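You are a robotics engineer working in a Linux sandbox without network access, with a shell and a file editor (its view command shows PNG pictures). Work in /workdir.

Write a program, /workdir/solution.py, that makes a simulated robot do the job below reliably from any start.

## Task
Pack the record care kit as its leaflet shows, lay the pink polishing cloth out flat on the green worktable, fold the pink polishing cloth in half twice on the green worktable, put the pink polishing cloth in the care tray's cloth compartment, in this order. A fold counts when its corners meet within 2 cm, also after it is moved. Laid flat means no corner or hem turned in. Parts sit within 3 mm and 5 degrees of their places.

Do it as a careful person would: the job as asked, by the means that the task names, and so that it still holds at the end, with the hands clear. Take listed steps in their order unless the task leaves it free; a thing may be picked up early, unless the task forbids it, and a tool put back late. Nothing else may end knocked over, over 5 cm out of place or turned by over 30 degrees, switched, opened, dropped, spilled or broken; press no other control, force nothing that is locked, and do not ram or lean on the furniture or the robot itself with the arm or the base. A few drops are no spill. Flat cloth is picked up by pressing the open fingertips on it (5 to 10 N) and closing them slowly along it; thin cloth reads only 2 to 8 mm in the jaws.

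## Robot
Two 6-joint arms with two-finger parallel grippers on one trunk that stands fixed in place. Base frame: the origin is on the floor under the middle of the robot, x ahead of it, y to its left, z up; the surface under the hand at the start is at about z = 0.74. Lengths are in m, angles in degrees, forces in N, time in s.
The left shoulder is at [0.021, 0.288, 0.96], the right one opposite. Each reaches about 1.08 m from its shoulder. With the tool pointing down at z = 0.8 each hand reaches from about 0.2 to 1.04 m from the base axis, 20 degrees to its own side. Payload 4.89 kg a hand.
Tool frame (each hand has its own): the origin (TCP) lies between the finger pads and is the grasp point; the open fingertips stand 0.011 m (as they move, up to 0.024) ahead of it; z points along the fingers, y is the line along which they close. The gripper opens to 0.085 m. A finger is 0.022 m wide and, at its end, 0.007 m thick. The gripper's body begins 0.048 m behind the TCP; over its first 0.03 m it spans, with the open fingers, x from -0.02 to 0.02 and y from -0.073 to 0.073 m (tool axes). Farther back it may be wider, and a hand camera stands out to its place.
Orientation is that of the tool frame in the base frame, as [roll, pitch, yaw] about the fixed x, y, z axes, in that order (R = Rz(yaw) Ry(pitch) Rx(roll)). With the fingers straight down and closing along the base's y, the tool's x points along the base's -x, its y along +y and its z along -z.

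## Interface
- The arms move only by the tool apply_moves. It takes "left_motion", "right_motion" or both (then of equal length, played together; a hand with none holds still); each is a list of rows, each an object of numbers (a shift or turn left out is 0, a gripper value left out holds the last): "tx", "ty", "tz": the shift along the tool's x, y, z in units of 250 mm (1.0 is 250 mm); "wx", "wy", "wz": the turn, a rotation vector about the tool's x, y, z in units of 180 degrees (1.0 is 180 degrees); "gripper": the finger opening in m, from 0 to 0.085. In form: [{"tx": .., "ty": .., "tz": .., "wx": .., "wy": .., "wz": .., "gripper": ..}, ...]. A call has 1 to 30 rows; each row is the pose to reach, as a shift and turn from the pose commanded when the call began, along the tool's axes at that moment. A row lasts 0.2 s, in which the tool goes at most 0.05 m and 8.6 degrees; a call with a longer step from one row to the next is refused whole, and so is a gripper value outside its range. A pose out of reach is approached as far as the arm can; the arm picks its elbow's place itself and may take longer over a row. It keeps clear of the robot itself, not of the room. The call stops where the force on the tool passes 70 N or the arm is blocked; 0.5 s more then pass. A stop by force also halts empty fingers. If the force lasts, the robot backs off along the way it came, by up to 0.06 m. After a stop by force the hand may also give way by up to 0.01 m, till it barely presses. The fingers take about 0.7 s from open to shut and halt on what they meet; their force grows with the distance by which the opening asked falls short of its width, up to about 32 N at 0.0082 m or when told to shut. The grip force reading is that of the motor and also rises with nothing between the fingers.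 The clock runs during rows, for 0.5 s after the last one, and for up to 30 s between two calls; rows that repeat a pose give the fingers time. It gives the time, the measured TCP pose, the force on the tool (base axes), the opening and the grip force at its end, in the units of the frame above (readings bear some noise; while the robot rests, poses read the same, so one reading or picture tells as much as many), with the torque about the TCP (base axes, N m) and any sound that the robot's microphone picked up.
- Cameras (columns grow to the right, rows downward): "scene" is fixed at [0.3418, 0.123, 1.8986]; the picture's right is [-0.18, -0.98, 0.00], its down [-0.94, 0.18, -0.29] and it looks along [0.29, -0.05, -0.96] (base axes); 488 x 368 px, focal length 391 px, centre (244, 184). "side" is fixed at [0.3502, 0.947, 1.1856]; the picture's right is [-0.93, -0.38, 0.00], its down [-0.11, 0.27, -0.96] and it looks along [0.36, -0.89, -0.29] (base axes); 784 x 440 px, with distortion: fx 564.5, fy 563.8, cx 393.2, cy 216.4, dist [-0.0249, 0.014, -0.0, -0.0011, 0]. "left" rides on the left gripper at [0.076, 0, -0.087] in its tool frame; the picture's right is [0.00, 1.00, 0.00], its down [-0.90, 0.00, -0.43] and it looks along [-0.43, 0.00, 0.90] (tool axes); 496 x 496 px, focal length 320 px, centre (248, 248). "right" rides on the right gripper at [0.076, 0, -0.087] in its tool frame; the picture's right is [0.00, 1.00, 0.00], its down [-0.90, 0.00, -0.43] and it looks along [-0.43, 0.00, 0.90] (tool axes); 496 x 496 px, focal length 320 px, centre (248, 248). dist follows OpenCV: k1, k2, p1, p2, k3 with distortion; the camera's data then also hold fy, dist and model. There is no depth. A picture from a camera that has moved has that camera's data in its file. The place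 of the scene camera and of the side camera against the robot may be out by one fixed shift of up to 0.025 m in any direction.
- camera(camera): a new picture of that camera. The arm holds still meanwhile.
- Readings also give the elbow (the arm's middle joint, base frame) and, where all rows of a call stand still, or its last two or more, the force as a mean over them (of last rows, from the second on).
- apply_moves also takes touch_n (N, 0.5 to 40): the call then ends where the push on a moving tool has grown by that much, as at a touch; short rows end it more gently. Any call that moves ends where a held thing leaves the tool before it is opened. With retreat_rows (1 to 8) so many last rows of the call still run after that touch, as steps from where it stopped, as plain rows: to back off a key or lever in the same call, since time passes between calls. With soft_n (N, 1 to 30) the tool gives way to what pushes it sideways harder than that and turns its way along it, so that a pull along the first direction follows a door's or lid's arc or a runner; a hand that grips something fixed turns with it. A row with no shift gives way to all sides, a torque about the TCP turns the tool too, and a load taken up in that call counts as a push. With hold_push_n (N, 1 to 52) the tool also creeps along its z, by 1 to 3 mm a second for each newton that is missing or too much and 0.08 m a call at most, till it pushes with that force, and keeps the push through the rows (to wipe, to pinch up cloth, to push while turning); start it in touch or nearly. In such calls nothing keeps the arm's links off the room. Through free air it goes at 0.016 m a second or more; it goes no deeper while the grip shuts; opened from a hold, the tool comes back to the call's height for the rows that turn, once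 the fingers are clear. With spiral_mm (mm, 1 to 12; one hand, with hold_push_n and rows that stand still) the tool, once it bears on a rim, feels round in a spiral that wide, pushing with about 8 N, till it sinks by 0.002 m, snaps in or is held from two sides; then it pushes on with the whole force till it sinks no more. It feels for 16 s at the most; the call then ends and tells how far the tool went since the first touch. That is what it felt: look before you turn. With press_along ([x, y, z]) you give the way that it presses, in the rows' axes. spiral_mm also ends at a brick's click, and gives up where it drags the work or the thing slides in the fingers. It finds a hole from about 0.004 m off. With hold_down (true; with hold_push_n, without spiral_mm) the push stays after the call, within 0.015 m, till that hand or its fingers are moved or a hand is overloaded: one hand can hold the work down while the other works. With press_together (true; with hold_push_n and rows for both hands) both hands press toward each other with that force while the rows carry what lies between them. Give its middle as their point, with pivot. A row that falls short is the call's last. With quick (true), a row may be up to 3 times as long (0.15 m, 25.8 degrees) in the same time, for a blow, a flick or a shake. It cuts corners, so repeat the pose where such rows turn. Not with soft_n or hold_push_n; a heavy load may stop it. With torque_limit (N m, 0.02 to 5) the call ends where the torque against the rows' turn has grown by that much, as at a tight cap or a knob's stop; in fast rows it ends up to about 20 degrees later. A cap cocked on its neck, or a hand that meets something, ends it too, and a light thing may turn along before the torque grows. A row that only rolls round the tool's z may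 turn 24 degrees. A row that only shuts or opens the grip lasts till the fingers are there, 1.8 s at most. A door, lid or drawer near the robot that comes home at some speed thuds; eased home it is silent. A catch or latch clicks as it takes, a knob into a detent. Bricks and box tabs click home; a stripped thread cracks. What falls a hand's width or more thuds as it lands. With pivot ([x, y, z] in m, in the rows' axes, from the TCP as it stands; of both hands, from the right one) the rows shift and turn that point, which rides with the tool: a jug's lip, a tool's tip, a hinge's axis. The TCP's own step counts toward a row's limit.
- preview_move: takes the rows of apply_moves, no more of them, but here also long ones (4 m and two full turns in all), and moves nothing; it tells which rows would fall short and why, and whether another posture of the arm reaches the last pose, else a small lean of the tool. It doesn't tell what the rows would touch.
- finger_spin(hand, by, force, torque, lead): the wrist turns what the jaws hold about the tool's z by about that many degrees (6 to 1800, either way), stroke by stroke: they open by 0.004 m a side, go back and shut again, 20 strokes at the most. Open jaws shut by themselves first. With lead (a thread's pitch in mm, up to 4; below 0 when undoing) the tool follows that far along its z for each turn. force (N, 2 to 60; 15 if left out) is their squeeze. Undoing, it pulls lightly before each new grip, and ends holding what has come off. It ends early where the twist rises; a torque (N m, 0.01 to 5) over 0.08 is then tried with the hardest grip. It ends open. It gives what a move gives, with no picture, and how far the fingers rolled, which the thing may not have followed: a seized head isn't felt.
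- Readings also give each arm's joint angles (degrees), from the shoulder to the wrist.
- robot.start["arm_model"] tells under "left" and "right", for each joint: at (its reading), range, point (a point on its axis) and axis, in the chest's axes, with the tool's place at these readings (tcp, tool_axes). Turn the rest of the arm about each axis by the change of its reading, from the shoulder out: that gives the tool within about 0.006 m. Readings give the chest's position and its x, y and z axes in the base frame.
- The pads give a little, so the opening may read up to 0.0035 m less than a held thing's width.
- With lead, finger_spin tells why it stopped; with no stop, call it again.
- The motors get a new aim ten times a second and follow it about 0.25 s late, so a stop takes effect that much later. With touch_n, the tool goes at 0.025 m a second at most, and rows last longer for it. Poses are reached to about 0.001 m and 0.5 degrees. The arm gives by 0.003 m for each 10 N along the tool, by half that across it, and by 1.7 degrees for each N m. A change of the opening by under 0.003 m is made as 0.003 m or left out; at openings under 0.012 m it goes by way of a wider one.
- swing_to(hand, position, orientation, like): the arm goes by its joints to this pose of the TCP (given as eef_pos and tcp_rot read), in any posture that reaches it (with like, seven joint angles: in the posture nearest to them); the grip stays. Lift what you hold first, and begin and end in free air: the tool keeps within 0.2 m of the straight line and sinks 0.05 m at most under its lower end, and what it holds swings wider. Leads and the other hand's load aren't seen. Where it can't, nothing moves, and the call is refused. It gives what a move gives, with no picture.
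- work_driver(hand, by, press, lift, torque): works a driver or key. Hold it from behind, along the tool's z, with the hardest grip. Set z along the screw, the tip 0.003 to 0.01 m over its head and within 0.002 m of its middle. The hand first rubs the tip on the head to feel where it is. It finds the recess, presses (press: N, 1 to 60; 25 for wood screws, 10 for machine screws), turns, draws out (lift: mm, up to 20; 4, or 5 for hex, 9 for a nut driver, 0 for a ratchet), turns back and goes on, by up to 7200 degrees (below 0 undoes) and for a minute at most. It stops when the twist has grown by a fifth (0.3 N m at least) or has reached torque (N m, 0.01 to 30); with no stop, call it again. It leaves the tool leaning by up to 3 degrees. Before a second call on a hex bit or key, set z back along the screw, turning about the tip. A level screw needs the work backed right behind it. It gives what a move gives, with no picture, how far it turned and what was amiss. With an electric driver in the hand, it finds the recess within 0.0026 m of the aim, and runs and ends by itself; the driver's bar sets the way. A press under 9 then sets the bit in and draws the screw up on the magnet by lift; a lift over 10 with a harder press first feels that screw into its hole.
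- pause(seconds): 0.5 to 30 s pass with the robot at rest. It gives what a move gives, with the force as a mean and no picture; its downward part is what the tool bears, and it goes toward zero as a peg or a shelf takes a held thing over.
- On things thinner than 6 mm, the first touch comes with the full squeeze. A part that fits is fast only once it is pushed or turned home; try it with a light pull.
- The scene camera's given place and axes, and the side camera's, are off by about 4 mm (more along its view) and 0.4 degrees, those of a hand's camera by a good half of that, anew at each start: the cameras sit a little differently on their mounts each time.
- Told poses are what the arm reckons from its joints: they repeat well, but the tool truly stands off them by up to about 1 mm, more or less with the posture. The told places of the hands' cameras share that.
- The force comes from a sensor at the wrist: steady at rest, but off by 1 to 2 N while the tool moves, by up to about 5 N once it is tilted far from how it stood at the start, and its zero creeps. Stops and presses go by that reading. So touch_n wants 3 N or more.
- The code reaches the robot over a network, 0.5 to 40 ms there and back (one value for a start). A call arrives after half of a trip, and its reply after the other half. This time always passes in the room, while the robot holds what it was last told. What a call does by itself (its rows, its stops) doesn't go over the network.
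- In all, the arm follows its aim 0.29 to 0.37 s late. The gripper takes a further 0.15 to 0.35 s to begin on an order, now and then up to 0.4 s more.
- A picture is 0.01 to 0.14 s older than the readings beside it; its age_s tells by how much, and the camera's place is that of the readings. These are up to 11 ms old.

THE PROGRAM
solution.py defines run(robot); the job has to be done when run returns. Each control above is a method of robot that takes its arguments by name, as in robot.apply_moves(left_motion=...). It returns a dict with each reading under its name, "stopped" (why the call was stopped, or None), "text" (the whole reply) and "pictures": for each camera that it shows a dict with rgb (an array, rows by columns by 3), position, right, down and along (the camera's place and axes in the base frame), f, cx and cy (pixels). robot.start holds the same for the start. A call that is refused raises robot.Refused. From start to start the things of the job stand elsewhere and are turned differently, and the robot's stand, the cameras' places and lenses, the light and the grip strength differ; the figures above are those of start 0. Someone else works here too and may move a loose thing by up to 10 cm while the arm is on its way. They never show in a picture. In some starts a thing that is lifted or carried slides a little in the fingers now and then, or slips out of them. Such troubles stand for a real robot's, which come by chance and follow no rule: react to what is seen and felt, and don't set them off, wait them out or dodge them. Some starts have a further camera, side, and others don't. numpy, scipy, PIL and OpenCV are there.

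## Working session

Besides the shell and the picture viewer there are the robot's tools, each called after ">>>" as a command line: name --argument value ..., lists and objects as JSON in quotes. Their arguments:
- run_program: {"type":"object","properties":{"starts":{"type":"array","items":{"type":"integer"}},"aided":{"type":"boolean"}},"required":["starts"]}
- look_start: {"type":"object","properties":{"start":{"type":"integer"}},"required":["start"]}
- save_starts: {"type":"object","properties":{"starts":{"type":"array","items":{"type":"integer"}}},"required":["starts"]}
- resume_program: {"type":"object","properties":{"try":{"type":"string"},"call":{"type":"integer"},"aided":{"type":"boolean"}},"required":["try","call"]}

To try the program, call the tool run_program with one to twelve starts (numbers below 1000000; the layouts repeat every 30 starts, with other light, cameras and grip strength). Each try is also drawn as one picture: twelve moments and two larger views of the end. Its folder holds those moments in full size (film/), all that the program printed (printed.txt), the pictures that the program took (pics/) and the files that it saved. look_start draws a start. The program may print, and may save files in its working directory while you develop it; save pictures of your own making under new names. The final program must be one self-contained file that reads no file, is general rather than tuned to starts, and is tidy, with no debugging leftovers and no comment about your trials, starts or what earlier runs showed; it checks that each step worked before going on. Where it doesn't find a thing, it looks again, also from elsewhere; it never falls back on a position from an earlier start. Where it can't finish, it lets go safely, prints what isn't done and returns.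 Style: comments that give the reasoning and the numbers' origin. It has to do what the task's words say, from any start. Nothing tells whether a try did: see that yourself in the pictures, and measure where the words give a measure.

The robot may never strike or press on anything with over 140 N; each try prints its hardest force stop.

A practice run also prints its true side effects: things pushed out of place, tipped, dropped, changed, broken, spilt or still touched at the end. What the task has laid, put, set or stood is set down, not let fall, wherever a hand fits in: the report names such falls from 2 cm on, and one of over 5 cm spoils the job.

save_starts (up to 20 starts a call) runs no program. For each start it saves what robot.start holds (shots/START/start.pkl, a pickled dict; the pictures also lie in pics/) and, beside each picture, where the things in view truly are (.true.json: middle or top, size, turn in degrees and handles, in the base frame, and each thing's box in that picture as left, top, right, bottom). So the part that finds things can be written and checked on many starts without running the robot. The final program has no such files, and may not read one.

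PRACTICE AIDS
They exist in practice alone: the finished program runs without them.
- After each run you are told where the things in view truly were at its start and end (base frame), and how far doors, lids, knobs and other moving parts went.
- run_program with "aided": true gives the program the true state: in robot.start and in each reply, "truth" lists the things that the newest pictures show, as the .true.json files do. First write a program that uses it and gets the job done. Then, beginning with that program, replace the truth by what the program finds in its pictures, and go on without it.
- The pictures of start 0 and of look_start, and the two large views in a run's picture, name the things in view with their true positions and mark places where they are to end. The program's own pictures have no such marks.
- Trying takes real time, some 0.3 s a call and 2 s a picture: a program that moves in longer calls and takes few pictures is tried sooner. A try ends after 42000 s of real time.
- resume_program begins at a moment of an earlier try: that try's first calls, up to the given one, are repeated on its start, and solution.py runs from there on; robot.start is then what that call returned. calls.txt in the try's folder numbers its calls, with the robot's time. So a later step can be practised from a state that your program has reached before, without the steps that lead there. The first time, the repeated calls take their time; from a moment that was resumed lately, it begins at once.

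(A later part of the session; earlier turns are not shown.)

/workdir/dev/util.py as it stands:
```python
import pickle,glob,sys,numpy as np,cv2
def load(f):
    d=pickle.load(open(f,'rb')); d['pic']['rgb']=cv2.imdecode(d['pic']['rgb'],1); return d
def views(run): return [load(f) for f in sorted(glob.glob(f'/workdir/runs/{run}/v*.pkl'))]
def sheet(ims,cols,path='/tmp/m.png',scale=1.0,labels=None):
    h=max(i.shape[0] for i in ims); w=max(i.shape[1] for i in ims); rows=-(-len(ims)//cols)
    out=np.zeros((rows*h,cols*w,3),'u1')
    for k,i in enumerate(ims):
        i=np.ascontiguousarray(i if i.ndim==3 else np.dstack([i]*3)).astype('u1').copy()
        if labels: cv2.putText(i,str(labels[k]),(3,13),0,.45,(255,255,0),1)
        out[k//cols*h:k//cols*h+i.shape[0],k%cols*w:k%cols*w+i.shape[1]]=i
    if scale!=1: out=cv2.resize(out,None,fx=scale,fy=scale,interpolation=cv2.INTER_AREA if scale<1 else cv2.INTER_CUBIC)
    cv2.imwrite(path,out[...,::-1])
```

View /tmp/m.png

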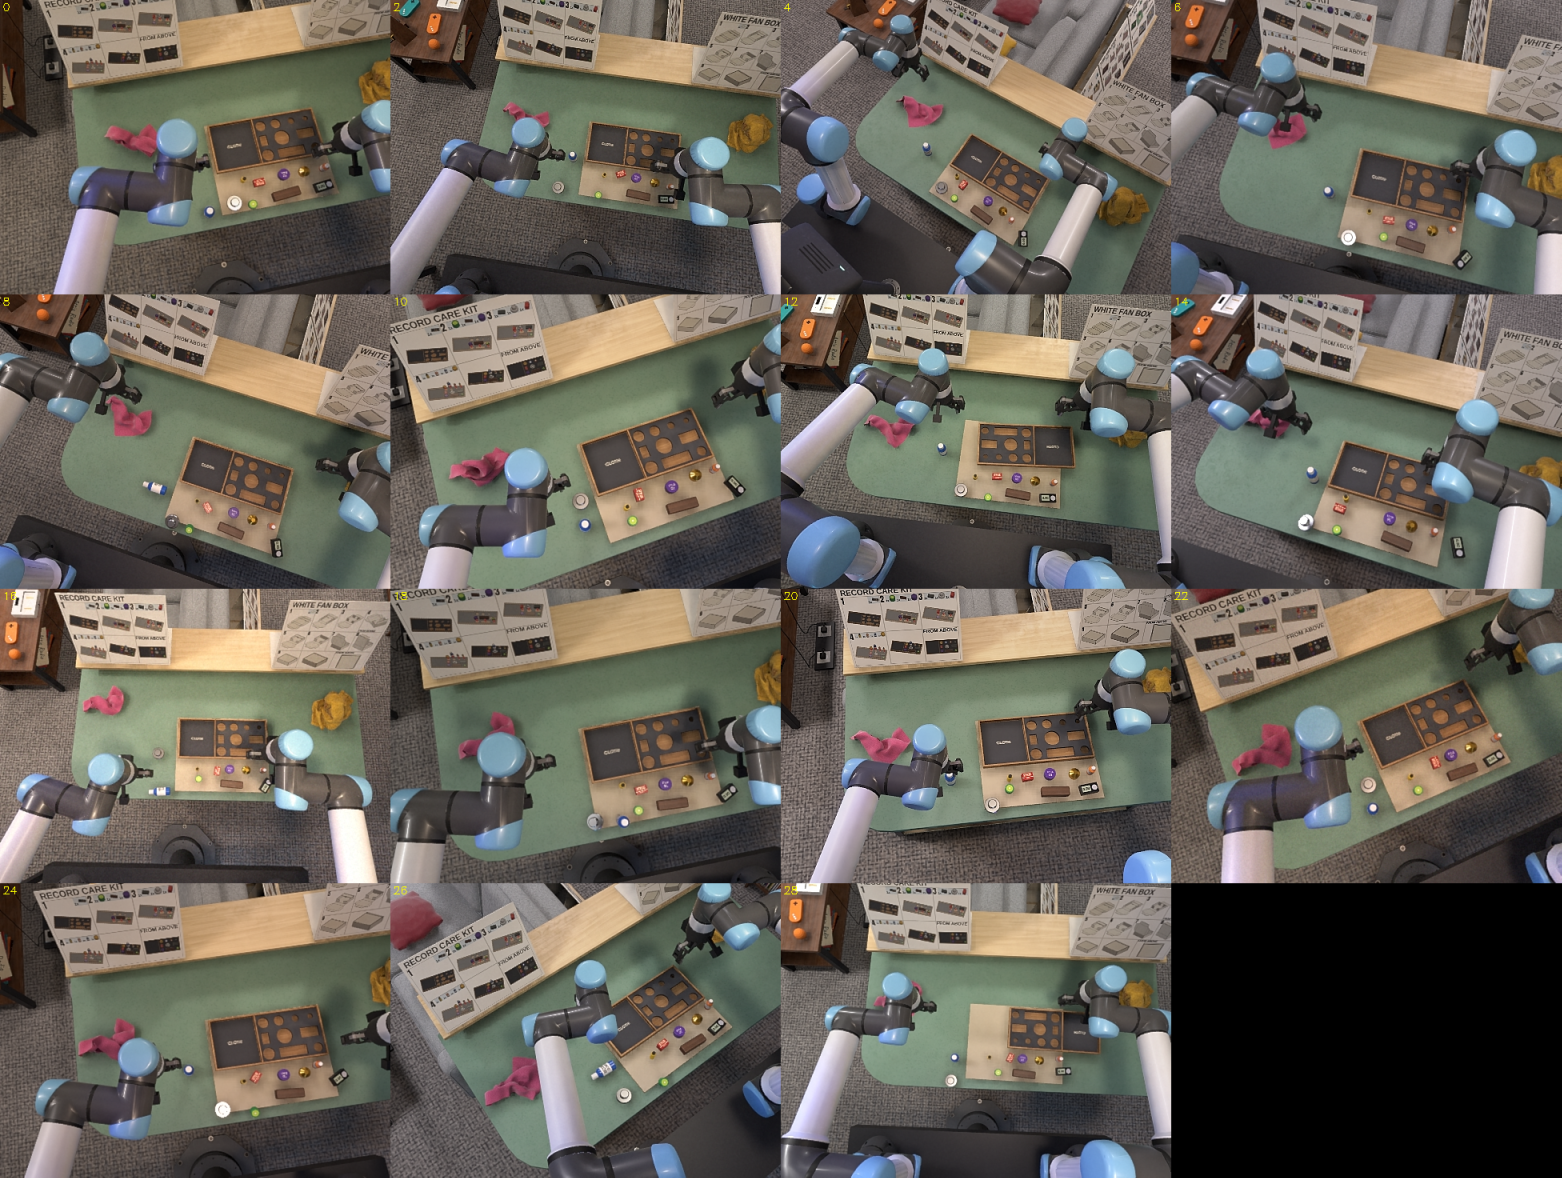

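```bash
cd /workdir/dev; python - <<'EOF'
import glob,pickle,numpy as np,cv2
from util import *
ims=[];lab=[]
for n in (0,26):
    s=pickle.load(open(f'../shots/{n}/start.pkl','rb'))
    if 'side' in s['pictures']: ims.append(s['pictures']['side']['rgb'][:, 100:700]); lab.append(n)
for r in ('061_start421','061_start96','061_start140','061_start94'):
    V=[d for d in views(r) if d['camera']=='left'][:3]
    ims.append(V[2]['pic']['rgb']); lab.append(r)
sheet(ims,3,labels=lab,scale=0.8)
s=pickle.load(open(f'../shots/0/start.pkl','rb')); print(s['arm_model']['left'])
EOF
```

```text
{'at': [16.59, 7.96, 0.0, 92.36, 100.34, 89.91, 16.6], 'range': [[-170.0, 170.0], [-95.0, 112.0], [0.0, 0.0], [2.0, 164.0], [-66.0, 273.0], [-170.0, 170.0], [-175.0, 175.0]], 'point': [[0.06, 0.42, 0.0], [0.0206, 0.2877, 0.0], [0.0206, 0.2877, 0.0], [0.1144, 0.3965, 0.4209], [0.484, 0.2864, 0.3507], [0.4478, 0.1647, 0.3507], [0.5436, 0.1359, 0.2507]], 'axis': [[0.0, 0.0, -1.0], [0.2855, 0.9584, 0.0], [0.0, 0.0, 0.0], [0.2855, 0.9584, 0.0], [-0.2855, -0.9584, 0.0], [0.9584, -0.2855, 0.0004], [0.0001, 0.0016, 1.0]], 'slides': [False, False, False, False, False, False, False], 'tcp': [0.5436, 0.1357, 0.1087], 'tool_axes': [[-1.0, -0.0001, 0.0001], [-0.0001, 1.0, -0.0016], [-0.0001, -0.0016, -1.0]]}
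```

View /tmp/m.png

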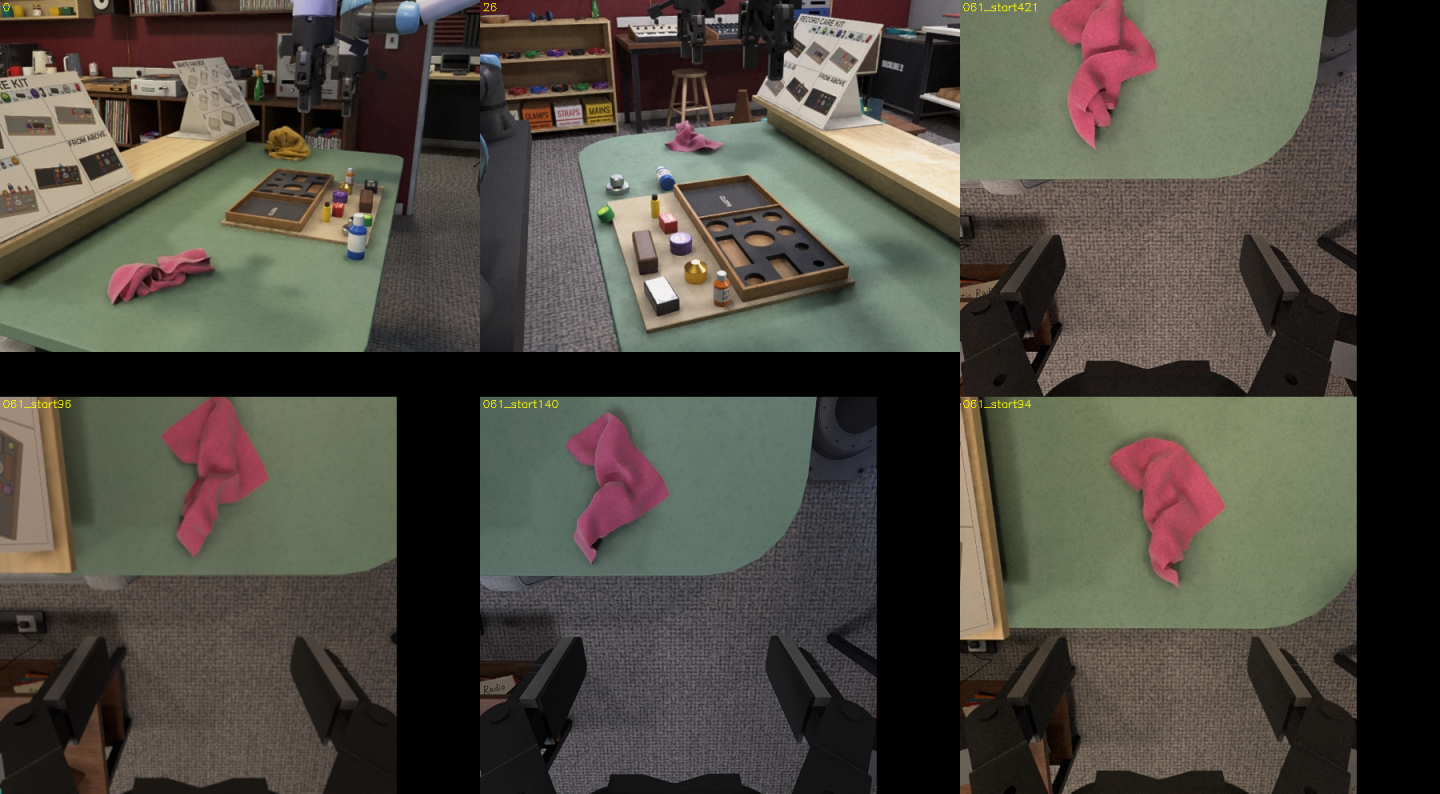

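```bash
cd /workdir; cat src/18_colour.py src/20_view.py | cut -c1-170
```

```text
# ------------------------------------------------------------------------------------------------
# Colours
# ------------------------------------------------------------------------------------------------

# Each surface's usual RGB; the spread of log(R/G), log(B/G) and log brightness; and the correlation
# of the first two. Sampled from hand-camera pictures in varied light, shade and glare.
COLOURS = {
    "table": ((117, 136, 114), (0.04, 0.05, 0.22), -0.7),
    "board": ((168, 148, 123), (0.04, 0.05, 0.22), -0.8),
    "wood": ((160, 117, 78), (0.04, 0.07, 0.25), -0.8),
    "foam": ((78, 73, 71), (0.04, 0.05, 0.18), -0.8),
    "pink": ((135, 60, 80), (0.12, 0.08, 0.35), 0.5),
    "green": ((54, 98, 56), (0.16, 0.09, 0.30), -0.1),
    "lime": ((186, 201, 74), (0.05, 0.16, 0.20), 0.2),
    "walnut": ((100, 72, 57), (0.06, 0.06, 0.32), -0.7),
    "velvet": ((50, 30, 30), (0.12, 0.08, 0.35), 0.0),
    "purple": ((105, 70, 135), (0.12, 0.23, 0.38), 0.8),
    "black": ((40, 36, 34), (0.05, 0.08, 0.35), -0.7),
    "display": ((146, 145, 121), (0.04, 0.05, 0.26), -0.7),
    "silver": ((135, 128, 130), (0.05, 0.10, 0.45), -0.5),
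    "red": ((156, 65, 58), (0.30, 0.08, 0.50), 0.3),
    "yellow": ((152, 120, 34), (0.05, 0.16, 0.22), -0.4),
    "orange": ((160, 82, 34), (0.09, 0.20, 0.28), -0.8),
    "blue": ((42, 71, 131), (0.11, 0.12, 0.25), -0.8),
    "brass": ((128, 90, 32), (0.08, 0.17, 0.36), -0.7),
    "white": ((181, 175, 173), (0.05, 0.06, 0.25), -0.6),
    "label": ((130, 127, 120), (0.06, 0.07, 0.28), -0.6),
}
COLOUR_NAMES = list(COLOURS)
GROUNDS = ("table", "board", "wood", "foam")


def colour_odds():
    """For each RGB (6 bits a channel) and surface: the chance that it is that one and not the ground."""
    def features(rgb):
        red, green, blue = np.log(np.asarray(rgb, np.float32) + 10).T
        return np.stack([red - green, blue - green, (red + green + blue) / 3], -1)

    grid = features(np.indices((64, 64, 64)).reshape(3, -1).T * 4 + 2)
    density = {}
    for name, (rgb, spread, correlation) in COLOURS.items():
        a, b, light = ((grid - features(rgb)) / spread).T
        away = (a * a - 2 * correlation * a * b + b * b) / (1 - correlation ** 2) + light ** 2
        # Student's t with 6 degrees of freedom: glare and shade make long tails.
        density[name] = 0.07 * (1 + away / 6) ** -4.5 / (np.prod(spread) * np.sqrt(1 - correlation ** 2))
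    # The constant stands for anything else. Parts mostly stand on the table or the board.
    any_ground = sum(density[name] for name in GROUNDS) + 0.2
    usual_ground = density["table"] + density["board"] + 0.3 * density["wood"] + 0.1 * density["foam"] + 0.1
    return np.column_stack([density[name] / (any_ground if name in GROUNDS else usual_ground + density[name])
                            for name in COLOURS]).astype(np.float32)


ODDS = colour_odds()


# ------------------------------------------------------------------------------------------------
# Pictures
# ------------------------------------------------------------------------------------------------

GAMMA = 2.2
TABLE_Z = 0.740
BOARD_Z = 0.749                     # the work board under the tray is 9 mm thick
CAMERA_IN_TOOL = pose([0.076, 0.0, -0.087],
                      np.column_stack([[0, 1, 0], unit([-0.903, 0, -0.43]), unit([-0.43, 0, 0.903])]))


def hand_blocks(opening):
    """The gripper as convex blocks in its tool frame, each given by its eight corners.

    Pad and body sizes are those of the data sheet; the links between them thicken outward.
    """
    half, tip = opening / 2, fingertip(opening)
    knuckle = max(half + 0.031, 0.064)
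    stations = [(tip, 0.011, half, half + 0.007), (tip - 0.018, 0.011, half, half + 0.009),
                (tip - 0.040, 0.015, half, half + 0.020), (-0.048, 0.020, 0.004, knuckle)]
    blocks = [[(x * width, side * y, z) for z, width, inner, outer in pair for x in (-1, 1) for y in (inner, outer)]
              for side in (-1, 1) for pair in zip(stations, stations[1:])]
    for xs, y, zs in (((-0.020, 0.020), knuckle, (-0.048, -0.078)), ((-0.040, 0.040), 0.060, (-0.078, -0.16))):
        blocks.append([(x, side * y, z) for z in zs for x in xs for side in (-1, 1)])
    return np.array(blocks)


class View:
    """A picture with its camera. `mount` corrects the told place of a hand camera."""

    def __init__(self, picture, mount=np.eye(4), opening=None):
        self.rgb = picture["rgb"].astype(np.float32)
        self.told = pose(picture["position"], np.column_stack([picture[k] for k in ("right", "down", "along")]))
        self.told[:3, :3] = Rotation.from_matrix(self.told[:3, :3]).as_matrix()
        self.frame = self.told @ mount
        self.focal = picture["f"]
        self.centre = np.array([picture["cx"], picture["cy"]]) - 0.5
        self.clear = np.ones(self.rgb.shape[:2], np.float32)
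        if opening is not None:
            for block in hand_blocks(opening)[:-1]:
                self.hide(apply(self.told @ inverse(CAMERA_IN_TOOL), block), margin=9)
        self.smooth = cv2.GaussianBlur(self.rgb, (0, 0), 1.0)
        self.light = cv2.GaussianBlur((self.rgb / 255) ** GAMMA, (0, 0), 0.8)
        self.code = ((self.smooth.astype(np.int32) >> 2) @ [4096, 64, 1]).astype(np.int32)

    def odds(self, name):
        return ODDS[self.code, COLOUR_NAMES.index(name)]

    def odds_at(self, pixels, colours):
        """The odds of these colours (by index) at these pixels; zero where the view is blocked."""
        column, row = np.moveaxis(np.clip(np.rint(pixels).astype(int), 0, len(self.code) - 1), -1, 0)
        return ODDS[self.code[row, column], colours] * self.sees(pixels)

    def grain(self):
        """Edge directions as doubled-angle vectors, of length 1 on a clear edge: sharp, and spread out."""
        across, down = (cv2.Sobel(self.smooth, -1, *order) / 8 for order in ((1, 0), (0, 1)))
        field = np.dstack([(across ** 2 - down ** 2).mean(2), (2 * across * down).mean(2)])
        strength = np.linalg.norm(field, axis=2, keepdims=True)
        field /= strength + 0.5 * cv2.GaussianBlur(strength, (0, 0), 3.0)[..., None] + 3.0 ** 2
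        return field, cv2.GaussianBlur(field, (0, 0), 1.5)

    @property
    def eye(self):
        return self.frame[:3, 3]

    def project(self, points, frame=None):
        frame = self.frame if frame is None else frame
        local = (np.asarray(points) - frame[:3, 3]) @ frame[:3, :3]
        return local[..., :2] / np.maximum(local[..., 2:], 1e-3) * self.focal + self.centre

    def on_plane(self, pixels, z):
        """Where the rays through these pixels meet the level plane at height z."""
        flat = (np.asarray(pixels, float) - self.centre) / self.focal
        rays = np.concatenate([flat, np.ones_like(flat[..., :1])], -1) @ self.frame[:3, :3].T
        return self.eye + rays * ((z - self.eye[2]) / np.minimum(rays[..., 2:], -1e-3))

    def hide(self, points, margin=3):
        """Mark the outline of something convex as blocking the view."""
        hull = cv2.convexHull(np.clip(self.project(points), -5000, 5000).astype(np.int32))
        cv2.fillConvexPoly(self.clear, hull, 0.0)
        cv2.polylines(self.clear, [hull], True, 0.0, 2 * margin)

    @staticmethod
    def sample(image, pixels):
        """Bilinear values of an image at an array of pixels; zero outside it."""
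        flat = np.asarray(pixels, np.float32).reshape(-1, 2)
        padded = np.resize(flat, (len(flat) // 1024 + 1, 1024, 2)) if len(flat) else np.zeros((1, 1, 2), np.float32)
        values = cv2.remap(image, padded, None, cv2.INTER_LINEAR)
        return values.reshape(-1, *image.shape[2:])[:len(flat)].reshape(np.shape(pixels)[:-1] + image.shape[2:])

    def sees(self, pixels):
        return self.sample(self.clear, pixels) > 0.99

    def normals(self, points, tangents):
        """Pixels of points on edges, and the edges' normals in the picture."""
        pixels = self.project(points)
        along = unit(self.project(points + 1e-4 * tangents) - pixels)
        return pixels, along[:, ::-1] * [1, -1]

    def find_edges(self, pixels, normals, reach, strength):
        """Search along each normal for the nearest strong step.

        strength turns the colour steps (point, offset, rgb) into numbers. Returns the pixels found
        and a weight for each, from 0 (nothing there) to 1.
        """
        offsets = np.arange(-reach - 1, reach + 1.01, 0.5)
        line = pixels[:, None] + normals[:, None] * offsets[:, None]
        # The lens blurs light, not grey levels, so steps are found in linear light and then scaled back.
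        light = self.sample(self.light, line)
        steps = strength((light[:, 2:] - light[:, :-2]) * 255 / GAMMA
                         / (light.mean(1, keepdims=True) + 0.005) ** (1 - 1 / GAMMA))
        offsets = offsets[2:-2]
        before, middle, after = steps[:, :-2], steps[:, 1:-1], steps[:, 2:]
        peaks = np.where((middle >= before) & (middle > after), np.maximum(middle, 0), 0)
        best = np.argmax(np.sqrt(peaks) * np.exp(-0.5 * (offsets / (0.8 * reach)) ** 2), axis=1)
        a, b, c, height = (values[np.arange(len(best)), best] for values in (before, middle, after, peaks))
        found = offsets[best] + 0.25 * (a - c) / np.minimum(a - 2 * b + c, -1e-6) * (height > 0)
        weight = height ** 2 / (height ** 2 + 5.0 ** 2)     # grain makes steps of 1 or 2 grey levels
        return pixels + normals * found[:, None], weight * self.sees(line[:, 0]) * self.sees(line[:, -1])


def robust_step(residuals, size, weights, scale, stiffness=0.0):
    """The change of `size` numbers that best cancels residuals(change); those beyond `scale` count little."""
    base = residuals(np.zeros(size))
    slope = np.column_stack([(residuals(1e-5 * axis) - base) / 1e-5 for axis in np.eye(size)])
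    change = np.zeros(size)
    for _ in range(4):
        trust = weights / (1 + ((base + slope @ change) / scale) ** 2)
        change = -np.linalg.solve(slope.T @ (slope * trust[:, None]) + np.eye(size) * (stiffness + 1e-3),
                                  slope.T @ (trust * base))
    return change


class Plan:
    """A level grid on the table, for pictures straightened to a view from above."""

    def __init__(self, low, high, cell):
        self.low, self.cell = np.array(low, float), cell
        self.shape = tuple(np.ceil((np.array(high) - self.low) / cell).astype(int))
        self.points = self.place(np.moveaxis(np.indices(self.shape), 0, -1))

    def place(self, index):
        return self.low + np.asarray(index) * self.cell

    def index(self, points):
        return (np.asarray(points)[..., :2] - self.low) / self.cell

    def read(self, image, points):
        return View.sample(image.astype(np.float32), self.index(points)[..., ::-1])

    def straighten(self, view, image, z):
        """The image as it falls on the plane at height z, and where the view covers that plane."""
        pixels = view.project(np.dstack([self.points, np.full(self.shape, z)]))
        return view.sample(image, pixels), view.sees(pixels)
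```

```bash
cd /workdir; wc -l src/*.py; cat src/10_arms.py
```

```text
    94 src/00_head.py
   151 src/10_arms.py
    55 src/18_colour.py
   157 src/20_view.py
    36 src/25_kit.py
   124 src/30_shape.py
    30 src/32_parts.py
    32 src/40_fit.py
    94 src/42_tray.py
   185 src/44_search.py
   163 src/50_bench.py
   358 src/55_pack.py
   137 src/60_outline.py
   275 src/62_hands.py
   228 src/64_flatten.py
   190 src/66_fold.py
    34 src/90_run.py
  2343 total
# ------------------------------------------------------------------------------------------------
# Arms
# ------------------------------------------------------------------------------------------------

DOWN = np.diag([-1.0, 1.0, -1.0])   # fingers down, closing along y, camera on the robot's side
WIDE_OPEN = 0.085
# Lengths read off arm_model. The wrist lies beside the plane of upper arm and forearm.
SHOULDER_Z, ARM_LENGTH, WRIST_OFFSET, WRIST_LINK, WRIST_TO_TCP = 0.96, 0.425 + 0.392, 0.133, 0.100, 0.242
WRIST_RANGE = 168.0                 # the last joint has +-175 degrees


def tool(position, yaw=0.0, lean=(0.0, 0.0)):
    """Fingers down, turned by yaw; lean is a level vector (degrees long) that the body tips toward."""
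    return pose(position, spin([-lean[1], lean[0], 0], np.hypot(*lean)) @ spin(UP, yaw) @ DOWN)


def fingertip(opening):
    """How far the fingertips stand ahead of the TCP: 11 mm open, 24 mm shut, on a 57 mm link's arc."""
    link = 0.05715
    return 0.024 - link * (0.9957 - np.sqrt(1 - ((opening / 2 - 0.0053) / link) ** 2))


class Arms:
    """Moves the hands through base-frame poses. Rows count from the last commanded pose, so that is kept."""

    def __init__(self, robot):
        self.robot = robot
        self.reply = robot.start
        self.axis = {hand: np.array(robot.start["arm_model"][hand]["point"][0][:2]) for hand in HANDS}
        self.aim = {hand: self.pose(hand) for hand in HANDS}

    def pose(self, hand):
        rotation = Rotation.from_euler("xyz", self.reply[hand + "_tcp_rot"], degrees=True)
        return pose(self.reply[hand + "_eef_pos"], rotation.as_matrix())

    def gap(self, hand):
        return self.reply[hand + "_finger_gap"]

    def force(self, hand):
        return np.array(self.reply[hand + "_ft_force"])

    def slack_yaw(self, hand, position):
        """The yaw at which the wrist's last joint is in the middle of its range there."""
        reach = np.asarray(position)[:2] - self.axis[hand]
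        beside = np.degrees(np.arcsin(min(WRIST_OFFSET / np.linalg.norm(reach), 0.9)))
        return bearing(reach) + (beside if hand == "left" else -beside)

    def stretch(self, hand, frame):
        """The share of their joint length that upper arm and forearm have to span for this tool pose."""
        wrist = apply(frame, [0, 0, -WRIST_TO_TCP])
        radius = np.sqrt(max(dist(wrist[:2], self.axis[hand]) ** 2 - WRIST_OFFSET ** 2, 0))
        # The link before the wrist lies in the arm's plane, square to the tool.
        link = WRIST_LINK * unit([-frame[2, 2], frame[:2, 2] @ toward(self.slack_yaw(hand, wrist))])
        return dist([radius, wrist[2] - SHOULDER_Z], link) / ARM_LENGTH

    def split(self, hand, frame):
        """A tool pose's lean (a rotation vector) and its yaw, unwrapped into the wrist's range."""
        lean = swing(UP, -frame[:3, 2])
        middle = self.slack_yaw(hand, frame[:3, 3])
        yaw = bearing(-(lean.T @ frame[:3, 0]))
        return Rotation.from_matrix(lean).as_rotvec(), middle + wrap(yaw - middle)

    def wrist_allows(self, hand, frame):
        return abs(self.split(hand, frame)[1] - self.slack_yaw(hand, frame[:3, 3])) < WRIST_RANGE

    def rows_needed(self, hand, start, goal, step, turn):
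        (lean_a, yaw_a), (lean_b, yaw_b) = self.split(hand, start), self.split(hand, goal)
        sweep = np.degrees(dist(lean_a, lean_b)), abs(yaw_b - yaw_a)
        angle = np.hypot(*sweep) + 0.4 * min(sweep)
        return max(1, int(np.ceil(max(dist(start[:3, 3], goal[:3, 3]) / step, angle / turn))))

    def line(self, hand, start, goal, count):
        """Poses on the straight way to the goal; the yaw goes round the way that the wrist can."""
        (lean_a, yaw_a), (lean_b, yaw_b) = self.split(hand, start), self.split(hand, goal)
        return [pose(start[:3, 3] + s * (goal[:3, 3] - start[:3, 3]),
                     Rotation.from_rotvec(lean_a + s * (lean_b - lean_a)).as_matrix()
                     @ spin(UP, yaw_a + s * (yaw_b - yaw_a)) @ DOWN)
                for s in np.arange(1, count + 1) / count]

    def route(self, goals, step=0.048, turn=8.2):
        """For each hand, poses through its list of goals; both hands reach each goal together."""
        goals = {hand: way if isinstance(way, list) else [way] for hand, way in goals.items()}
        tracks = {hand: [self.aim[hand]] for hand in goals}
        for leg in zip(*goals.values()):
            count = max(self.rows_needed(hand, tracks[hand][-1], goal, step, turn)
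                        for hand, goal in zip(goals, leg))
            for hand, goal in zip(goals, leg):
                tracks[hand] += self.line(hand, tracks[hand][-1], goal, count)
        return {hand: track[1:] for hand, track in tracks.items()}

    def rows(self, hand, track, openings=None):
        rows = []
        for index, frame in enumerate(track):
            change = inverse(self.aim[hand]) @ frame
            values = [*change[:3, 3] / 0.25, *Rotation.from_matrix(change[:3, :3]).as_rotvec() / np.pi]
            rows.append(dict(zip(("tx", "ty", "tz", "wx", "wy", "wz"), map(float, values))))
            if openings is not None and openings[index] is not None:
                rows[-1]["gripper"] = float(np.clip(openings[index], 0.0, WIDE_OPEN))
        return rows

    def play(self, tracks, grip=None, sprung=False, **options):
        """Run the tracks, a pose a row, and tell whether they were run to their end.

        grip gives a hand's opening: one value for all rows, or a list with one for each.
        With sprung the hands are meant to bear on something, and stay short of their poses.
        """
        count = len(next(iter(tracks.values())))
        openings = {hand: value if isinstance(value, list) else [value] * count
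                    for hand, value in (grip or {}).items()}
        for first in range(0, count, 30):
            chunk = slice(first, first + 30)
            motions = {hand + "_motion": self.rows(hand, track[chunk], openings.get(hand, [None] * count)[chunk])
                       for hand, track in tracks.items()}
            self.reply = self.robot.apply_moves(**motions, **options)
            goals = {hand: track[chunk][-1] for hand, track in tracks.items()}
            if sprung and not self.reply["stopped"]:
                self.aim.update(goals)
                continue
            # A row that falls short ends the call without notice, so the poses are compared.
            arrived = not self.reply["stopped"] and all(
                dist(self.pose(hand)[:3, 3], goal[:3, 3]) < 0.006 and turn_between(self.pose(hand), goal) < 3
                for hand, goal in goals.items())
            # The commanded pose is never told. Readings scatter round it by 0.5 mm, so after a plain
            # move it is put halfway between goal and reading, and errors die away instead of adding up.
            for hand, goal in goals.items():
                plain = arrived and "hold_push_n" not in options
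                self.aim[hand] = self.line(hand, goal, self.pose(hand), 2)[0] if plain else self.pose(hand)
            if not arrived:
                return False
        return True

    def move(self, grip=None, step=0.048, turn=8.2, settle=0, options=None, **goals):
        """Straight moves through the given poses (left=..., right=...), then `settle` rows at rest."""
        tracks = {hand: track + track[-1:] * settle for hand, track in self.route(goals, step, turn).items()}
        return self.play(tracks, grip, **(options or {}))

    def travel(self, grip=None, **goals):
        """A brisk move through free air, with a row at rest so that a picture can follow."""
        return self.move(grip, step=0.075, turn=20.0, settle=1, options={"quick": True}, **goals)

    def set_grip(self, **openings):
        return self.play({hand: [self.aim[hand]] for hand in openings}, openings)

    def can_reach(self, **goals):
        """Whether the hands would get through these poses, by the robot's own preview."""
        tracks = self.route(goals, step=0.25, turn=60.0)
        reply = self.robot.preview_move(**{hand + "_motion": self.rows(hand, track)
                                           for hand, track in tracks.items()})
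        return not any("fall short" in key for key in reply)
```

```bash
cd /workdir; cat src/62_hands.py
```

```text
# ------------------------------------------------------------------------------------------------
# Handling cloth
# ------------------------------------------------------------------------------------------------

AHEAD, LEFT = np.eye(2)
SIDES = {"left": LEFT, "right": -LEFT}
ASIDE = {"left": tool([0.42, 0.62, 1.02]), "right": tool([0.45, -0.30, 1.02])}
LIGHT_PRESS = 7.0                   # the middle of what the job's notes give for a pinch
FIRM_PRESS = 17.0
CLOSING_STEP = 0.012
GIVE = 0.00038                      # per newton: the arm's 0.3 mm, and a little for pads and cloth
FULL_STRETCH = 0.98                 # beyond this the elbow is so straight that moves fall short

# A way to take the cloth: the tool's pose with its fingertips on the ground, and the opening it starts from.
Pinch = collections.namedtuple("Pinch", "frame opening")


def level(vector, z=0.0):
    return np.array([*vector[:2], z])


def tip_of(frame):
    return apply(frame, [0, 0, fingertip(0.0)])


def with_tip(point, yaw=0.0, lean=(0.0, 0.0)):
    """Like tool(), but with the shut fingertips at the point."""
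    frame = tool(np.zeros(3), yaw, lean)
    return shifted(frame, point - tip_of(frame))


def pinch_at(point, yaw, opening, lean, ground):
    rotation = tool(np.zeros(3), yaw, lean)[:3, :3]
    rise = abs(rotation[2, :2]) @ [0.011, opening / 2 + 0.007]
    return Pinch(pose(level(point, ground + rise) - rotation[:, 2] * fingertip(opening), rotation), opening)


def trailing(length, drag, low=0.006):
    """Marks for laying down a cloth that hangs that far, and dragging it on by that much.

    A cloth dragged over the ground sags so that it spans about 1 - height^2 of its length. On that
    parabola it stays taut: its lower edge trails instead of being tucked under, and it doesn't arch.
    """
    return [(low + (length - low) * height, (length + drag - 0.012) * (1 - height ** 2))
            for height in np.linspace(1, 0, 11)] + [(low, length + drag)]


class ClothHands:
    """Looks at the cloth, takes it, lays it and lets it go."""

    def __init__(self, bench):
        self.bench, self.arms = bench, bench.arms
        self.plan = Plan((0.15, -0.30), (1.15, 0.80), 0.005)
        self.bare = None            # the cells of the plan where nothing but the cloth lies on the table
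        self.far_x = None           # where the shelf begins
        self.spot = None            # the middle of the place where the cloth is laid out
        self.place = None           # where it was last seen or laid

    def rise(self):
        # An arm that is folded up close to the trunk only comes free forward.
        for ahead in (0.0, 0.06):
            low = {hand: at_height(shifted(frame, level(ahead * AHEAD)), SAFE_Z)
                   for hand, frame in self.arms.aim.items() if frame[2, 3] < SAFE_Z - 0.005}
            if low:
                self.arms.move(**low)

    def aside(self, hand):
        """Out of the other hand's way and view. If that one bars the way, it goes first."""
        for mover in (hand, OTHER[hand], hand):
            if dist(self.arms.aim[hand][:3, 3], ASIDE[hand][:3, 3]) > 0.05:
                self.arms.travel(**{mover: ASIDE[mover]})

    def view_of(self, point, height, stances=(("right", 0), ("right", -115), ("left", 0), ("left", 90))):
        """A view from above by the first hand and yaw that reach; the right camera is the calibrated one."""
        for hand, yaw in stances:
            frame = overlook(point, height, yaw)
            if self.arms.stretch(hand, frame) < FULL_STRETCH:
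                break
        self.rise()
        self.aside(OTHER[hand])
        self.arms.travel(grip={hand: WIDE_OPEN}, **{hand: frame})
        return self.bench.look(hand)

    def survey(self):
        """Map the bare table left of the tray, and choose a spot with room that both hands reach."""
        bare = np.zeros(self.plan.shape, bool)
        for point in ((0.55, 0.10), (0.70, 0.25), (0.66, 0.46)):
            view = self.view_of(point, 0.46, [("left", 90)])
            image, seen = self.plan.straighten(view, np.maximum(view.odds("table"), pink_in(view)), TABLE_Z)
            bare |= seen & (image > 0.5)
            cloth = Outline.find(view)
            self.place = cloth.middle if cloth else self.place
        self.bare = ndimage.binary_opening(ndimage.binary_fill_holes(ndimage.binary_closing(bare, iterations=2)),
                                           iterations=3)
        if not self.bare.any():
            raise GiveUp("no bare table was found for the cloth")
        # The shelf overhangs the table's far edge by 50 mm.
        self.far_x = self.plan.points[self.bare][:, 0].max() - 0.06
        free = self.bare & (self.plan.points[..., 0] < self.far_x - 0.03)
        for part, frame in self.bench.places().items():
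            # A hand's camera sticks out by 0.1 m, low enough to meet a bottle.
            free &= dist(self.plan.points, part.middle(frame)[:2]) > part.radius + 0.07 * (part.height > 0.05)
        room = ndimage.distance_transform_cdt(np.pad(free, 1))[1:-1, 1:-1] * self.plan.cell
        # 50 mm all round the flat cloth is enough. Of such places the one toward the right arm is taken.
        merit = 10 * np.minimum(room, CLOTH_SIDE / 2 + 0.05) - dist(self.plan.points, [0.58, 0.0])
        self.spot = self.plan.place(np.unravel_index(merit.argmax(), merit.shape))

    def see(self, heights=(0.40, 0.44, 0.48), z=TABLE_Z + 0.002):
        """The cloth's whole outline. If it isn't where it was, the table is searched."""
        aims = [self.spot + shift for shift in ([0, 0], [0.15, 0.2], [-0.1, 0.2], [0, -0.3], [0, -0.6])]
        for aim in aims if self.place is None else [self.place] + aims:
            for height in heights:
                aim = np.array([np.clip(aim[0], 0.42, min(self.far_x - 0.12, 0.86)), aim[1]])
                cloth = Outline.find(self.view_of(aim, height), z)
                if cloth is None:
                    break
                aim = self.place = cloth.middle
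                if cloth.real.all():
                    break
            if cloth is not None:
                return cloth
        raise GiveUp("the cloth was not found")

    def ground_at(self, point):
        """The height of what lies under the cloth there."""
        if outside(TRAY_SIZE, apply(inverse(self.bench.tray), level(point))) < 0:
            return POCKET_FLOOR
        return TABLE_Z if self.plan.read(self.bare, point) > 0.5 else BOARD_Z

    def is_clear(self, hand, frame, opening):
        """Whether the arm reaches this pose, and the hand there is clear of all but the table and the cloth."""
        points = apply(frame, hand_points(opening)) + 0.005 * UP
        low = points[points[:, 2] < BOARD_Z, :2]
        return (self.arms.stretch(hand, frame) < FULL_STRETCH and dist(frame[:2, 3], self.arms.axis[hand]) > 0.29
                and all(self.plan.read(self.bare, point) > 0.5 for point in low[::5])
                and points[:, 0].max() < self.far_x and self.bench.clearance(points) > 0.003)

    def pinches(self, hand, yaw, ways, roll=(0.0, 0.0), ground=TABLE_Z):
        """A pinch for each (point, opening), leaning along the pads if reach or room ask for it; or None."""
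        for lean in (0, 8, -8, 16, -16, 24, -24):
            pinches = [pinch_at(point, yaw, opening, roll + lean * toward(yaw), ground) for point, opening in ways]
            if all(self.is_clear(hand, *pinch) for pinch in pinches):
                return pinches
        return None

    def reaching(self, hand, point, yaw, lean=(0.0, 0.0)):
        """The pose with the fingertips at the point, leaning toward the arm's shoulder as far as its reach needs."""
        for angle in range(0, 42, 2):
            frame = with_tip(point, yaw, lean + angle * unit(self.arms.axis[hand] - point[:2]))
            if self.arms.stretch(hand, frame) < FULL_STRETCH - 0.01:
                break
        return frame

    def yaws_for(self, hand, point, yaw, goal, turn):
        """Those of the jaws' two like yaws from which the wrist can go on to the goal, turning that much."""
        slack, slack_later = self.arms.slack_yaw(hand, point), self.arms.slack_yaw(hand, goal)
        options = slack + wrap(yaw + np.array([0, 180]) - slack)
        return [option for option in options
                if max(abs(option - slack), abs(option + turn - slack_later)) < WRIST_RANGE - 10]

    def tip(self, hand):
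        return tip_of(self.arms.aim[hand])

    def yaw(self, hand):
        return self.arms.split(hand, self.arms.aim[hand])[1]

    def lean(self, hand):
        return -left_of(np.degrees(self.arms.split(hand, self.arms.aim[hand])[0][:2]))

    def holds(self, *hands):
        """Empty jaws shut to 0.4 mm or less; cloth keeps them 0.7 mm apart or more."""
        return all(0.0006 < self.arms.gap(hand) < 0.016 for hand in hands)

    def approach(self, **pinches):
        """Bring the hands over these pinches; a hand that has none makes way."""
        self.rise()
        if len(pinches) == 1:
            self.aside(OTHER[next(iter(pinches))])
        else:
            # A hand that is over the cloth makes way first, so that the two come in from their own sides.
            self.arms.travel(**{hand: shifted(pinches[hand].frame, level(0.08 * SIDES[hand], 0.16)) for hand in HANDS})
        return self.arms.travel(grip={hand: pinch.opening for hand, pinch in pinches.items()},
                                **{hand: shifted(pinch.frame, 0.10 * UP) for hand, pinch in pinches.items()})

    def set_down(self, **pinches):
        """Lower the open fingertips till they all but touch."""
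        def above(hand, height):
            return shifted(pinches[hand].frame, height * UP)

        return (self.arms.move(grip={hand: pinch.opening for hand, pinch in pinches.items()}, settle=2,
                               **{hand: above(hand, 0.03) for hand in pinches})
                and self.arms.play({hand: [above(hand, height) for height in (0.015, 0.006, 0.003, 0.003)]
                                    for hand in pinches}))

    def lift(self, hands, height):
        return self.arms.move(settle=1, **{hand: shifted(self.arms.pose(hand), height * UP) for hand in hands})

    def press(self, hands, force):
        """Bear down steadily, by aiming as much lower as the arm gives. hold_push_n hunts at such forces."""
        for _ in range(3):
            missing = {hand: force - self.arms.force(hand)[2] for hand in hands}
            if max(map(abs, missing.values())) > 2.0:
                self.arms.play({hand: [shifted(self.arms.aim[hand], -GIVE * missing[hand] * UP)] * 3
                                for hand in hands}, sprung=True)

    def close(self, hands, firmly=False, drift=(0.0, 0.0)):
        """Press with the open fingertips, and close them in steps.

        Pressed firmly, a lower layer is gathered as much as the upper one. With a drift, the hand follows
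        the closing that way, so that the finger on that side stays where it is.
        """
        # Cloth that slides from under a finger ends the call, so it is taken up again where it stopped.
        for _ in range(3):
            if firmly:
                self.press(hands, FIRM_PRESS)
            count = max(5, round(max(map(self.arms.gap, hands)) / CLOSING_STEP * (2 if any(drift) else 1)))
            tracks, steps = {}, {}
            for hand in hands:
                gaps = np.linspace(self.arms.gap(hand), 0, count + 1)
                steps[hand] = [None] * 3 + list(gaps[1:] * (gaps[1:] > 0.012))
                tracks[hand] = [self.arms.aim[hand]] * (3 + count)
                if firmly or any(drift):
                    # The fingers begin a row later than the arm, and their tips advance as they close.
                    steps[hand] += [None] * 3
                    tracks[hand] = [shifted(self.arms.aim[hand], level((gaps[0] - gap) / 2 * np.array(drift),
                                                                       firmly * 0.6 * (fingertip(gap) - fingertip(gaps[0]))))
                                    for gap in np.pad(np.maximum(gaps, 0.006), (3, 2), "edge")]
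            self.arms.play(tracks, steps, **{"sprung": True} if firmly else {"hold_push_n": LIGHT_PRESS})
            if not self.arms.reply["stopped"]:
                break
        # Friction on the table may stall the fingers; they finish as the hand comes off it.
        self.lift(hands, 0.010)

    def take(self, manner=None, **choices):
        """Each hand tries its list of pinches till it has cloth; tell whether all then have."""
        if not all(choices.values()) or not self.approach(**{hand: pinches[0] for hand, pinches in choices.items()}):
            return False
        for pinches in zip(*choices.values()):
            empty = {hand: pinch for hand, pinch in zip(choices, pinches) if not self.holds(hand)}
            if self.set_down(**empty):
                self.close(empty, **manner or {})
            if self.holds(*choices):
                return True
        return False

    def drape(self, hands, way, marks, lean=0.0, ground=TABLE_Z, **pace):
        """Lower what hangs from the hands while they move that way, so that it lies out behind them.

        The marks give the fingertips' height over the ground and the way they have gone by then.
        A hand that is lower than the other stays that much lower.
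        """
        tracks, top = {}, max(self.tip(hand)[2] for hand in hands)
        for hand in hands:
            start, yaw = self.tip(hand) + (ground - top) * UP, self.yaw(hand)
            splay = left_of(way) * (self.lean(hand) @ left_of(way))
            tracks[hand] = [self.reaching(hand, start + level(way * run, height), yaw, splay + lean * way)
                            for height, run in marks]
        return self.arms.move(**{"step": 0.035, **pace}, **tracks) and self.holds(*hands)

    def unpinch(self, hands, opening):
        """Open the fingers while they press, which draws the pinched pleat flat again."""
        openings = [None] * 3 + list(np.linspace(0.016, opening, 4))
        self.arms.play({hand: [backed_off(self.arms.aim[hand], fingertip(gap or 0.0) - fingertip(0.0)) for gap in openings]
                        for hand in hands}, {hand: openings for hand in hands}, hold_push_n=4.0)

    def let_go(self, *hands):
        """Open close over the ground, and draw the fingers out along their length."""
        for _ in range(4):
            heights = {hand: self.tip(hand)[2] - self.ground_at(self.tip(hand)[:2]) for hand in hands if self.holds(hand)}
            high = {hand: shifted(self.arms.aim[hand], (0.015 - height) * UP) for hand, height in heights.items() if height > 0.028}
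            if high:
                self.arms.move(step=0.025, **high)
        self.arms.set_grip(**{hand: max(self.arms.gap(hand), 0.022) for hand in hands})
        self.arms.move(step=0.025, **{hand: backed_off(self.arms.aim[hand], 0.05) for hand in hands})
```

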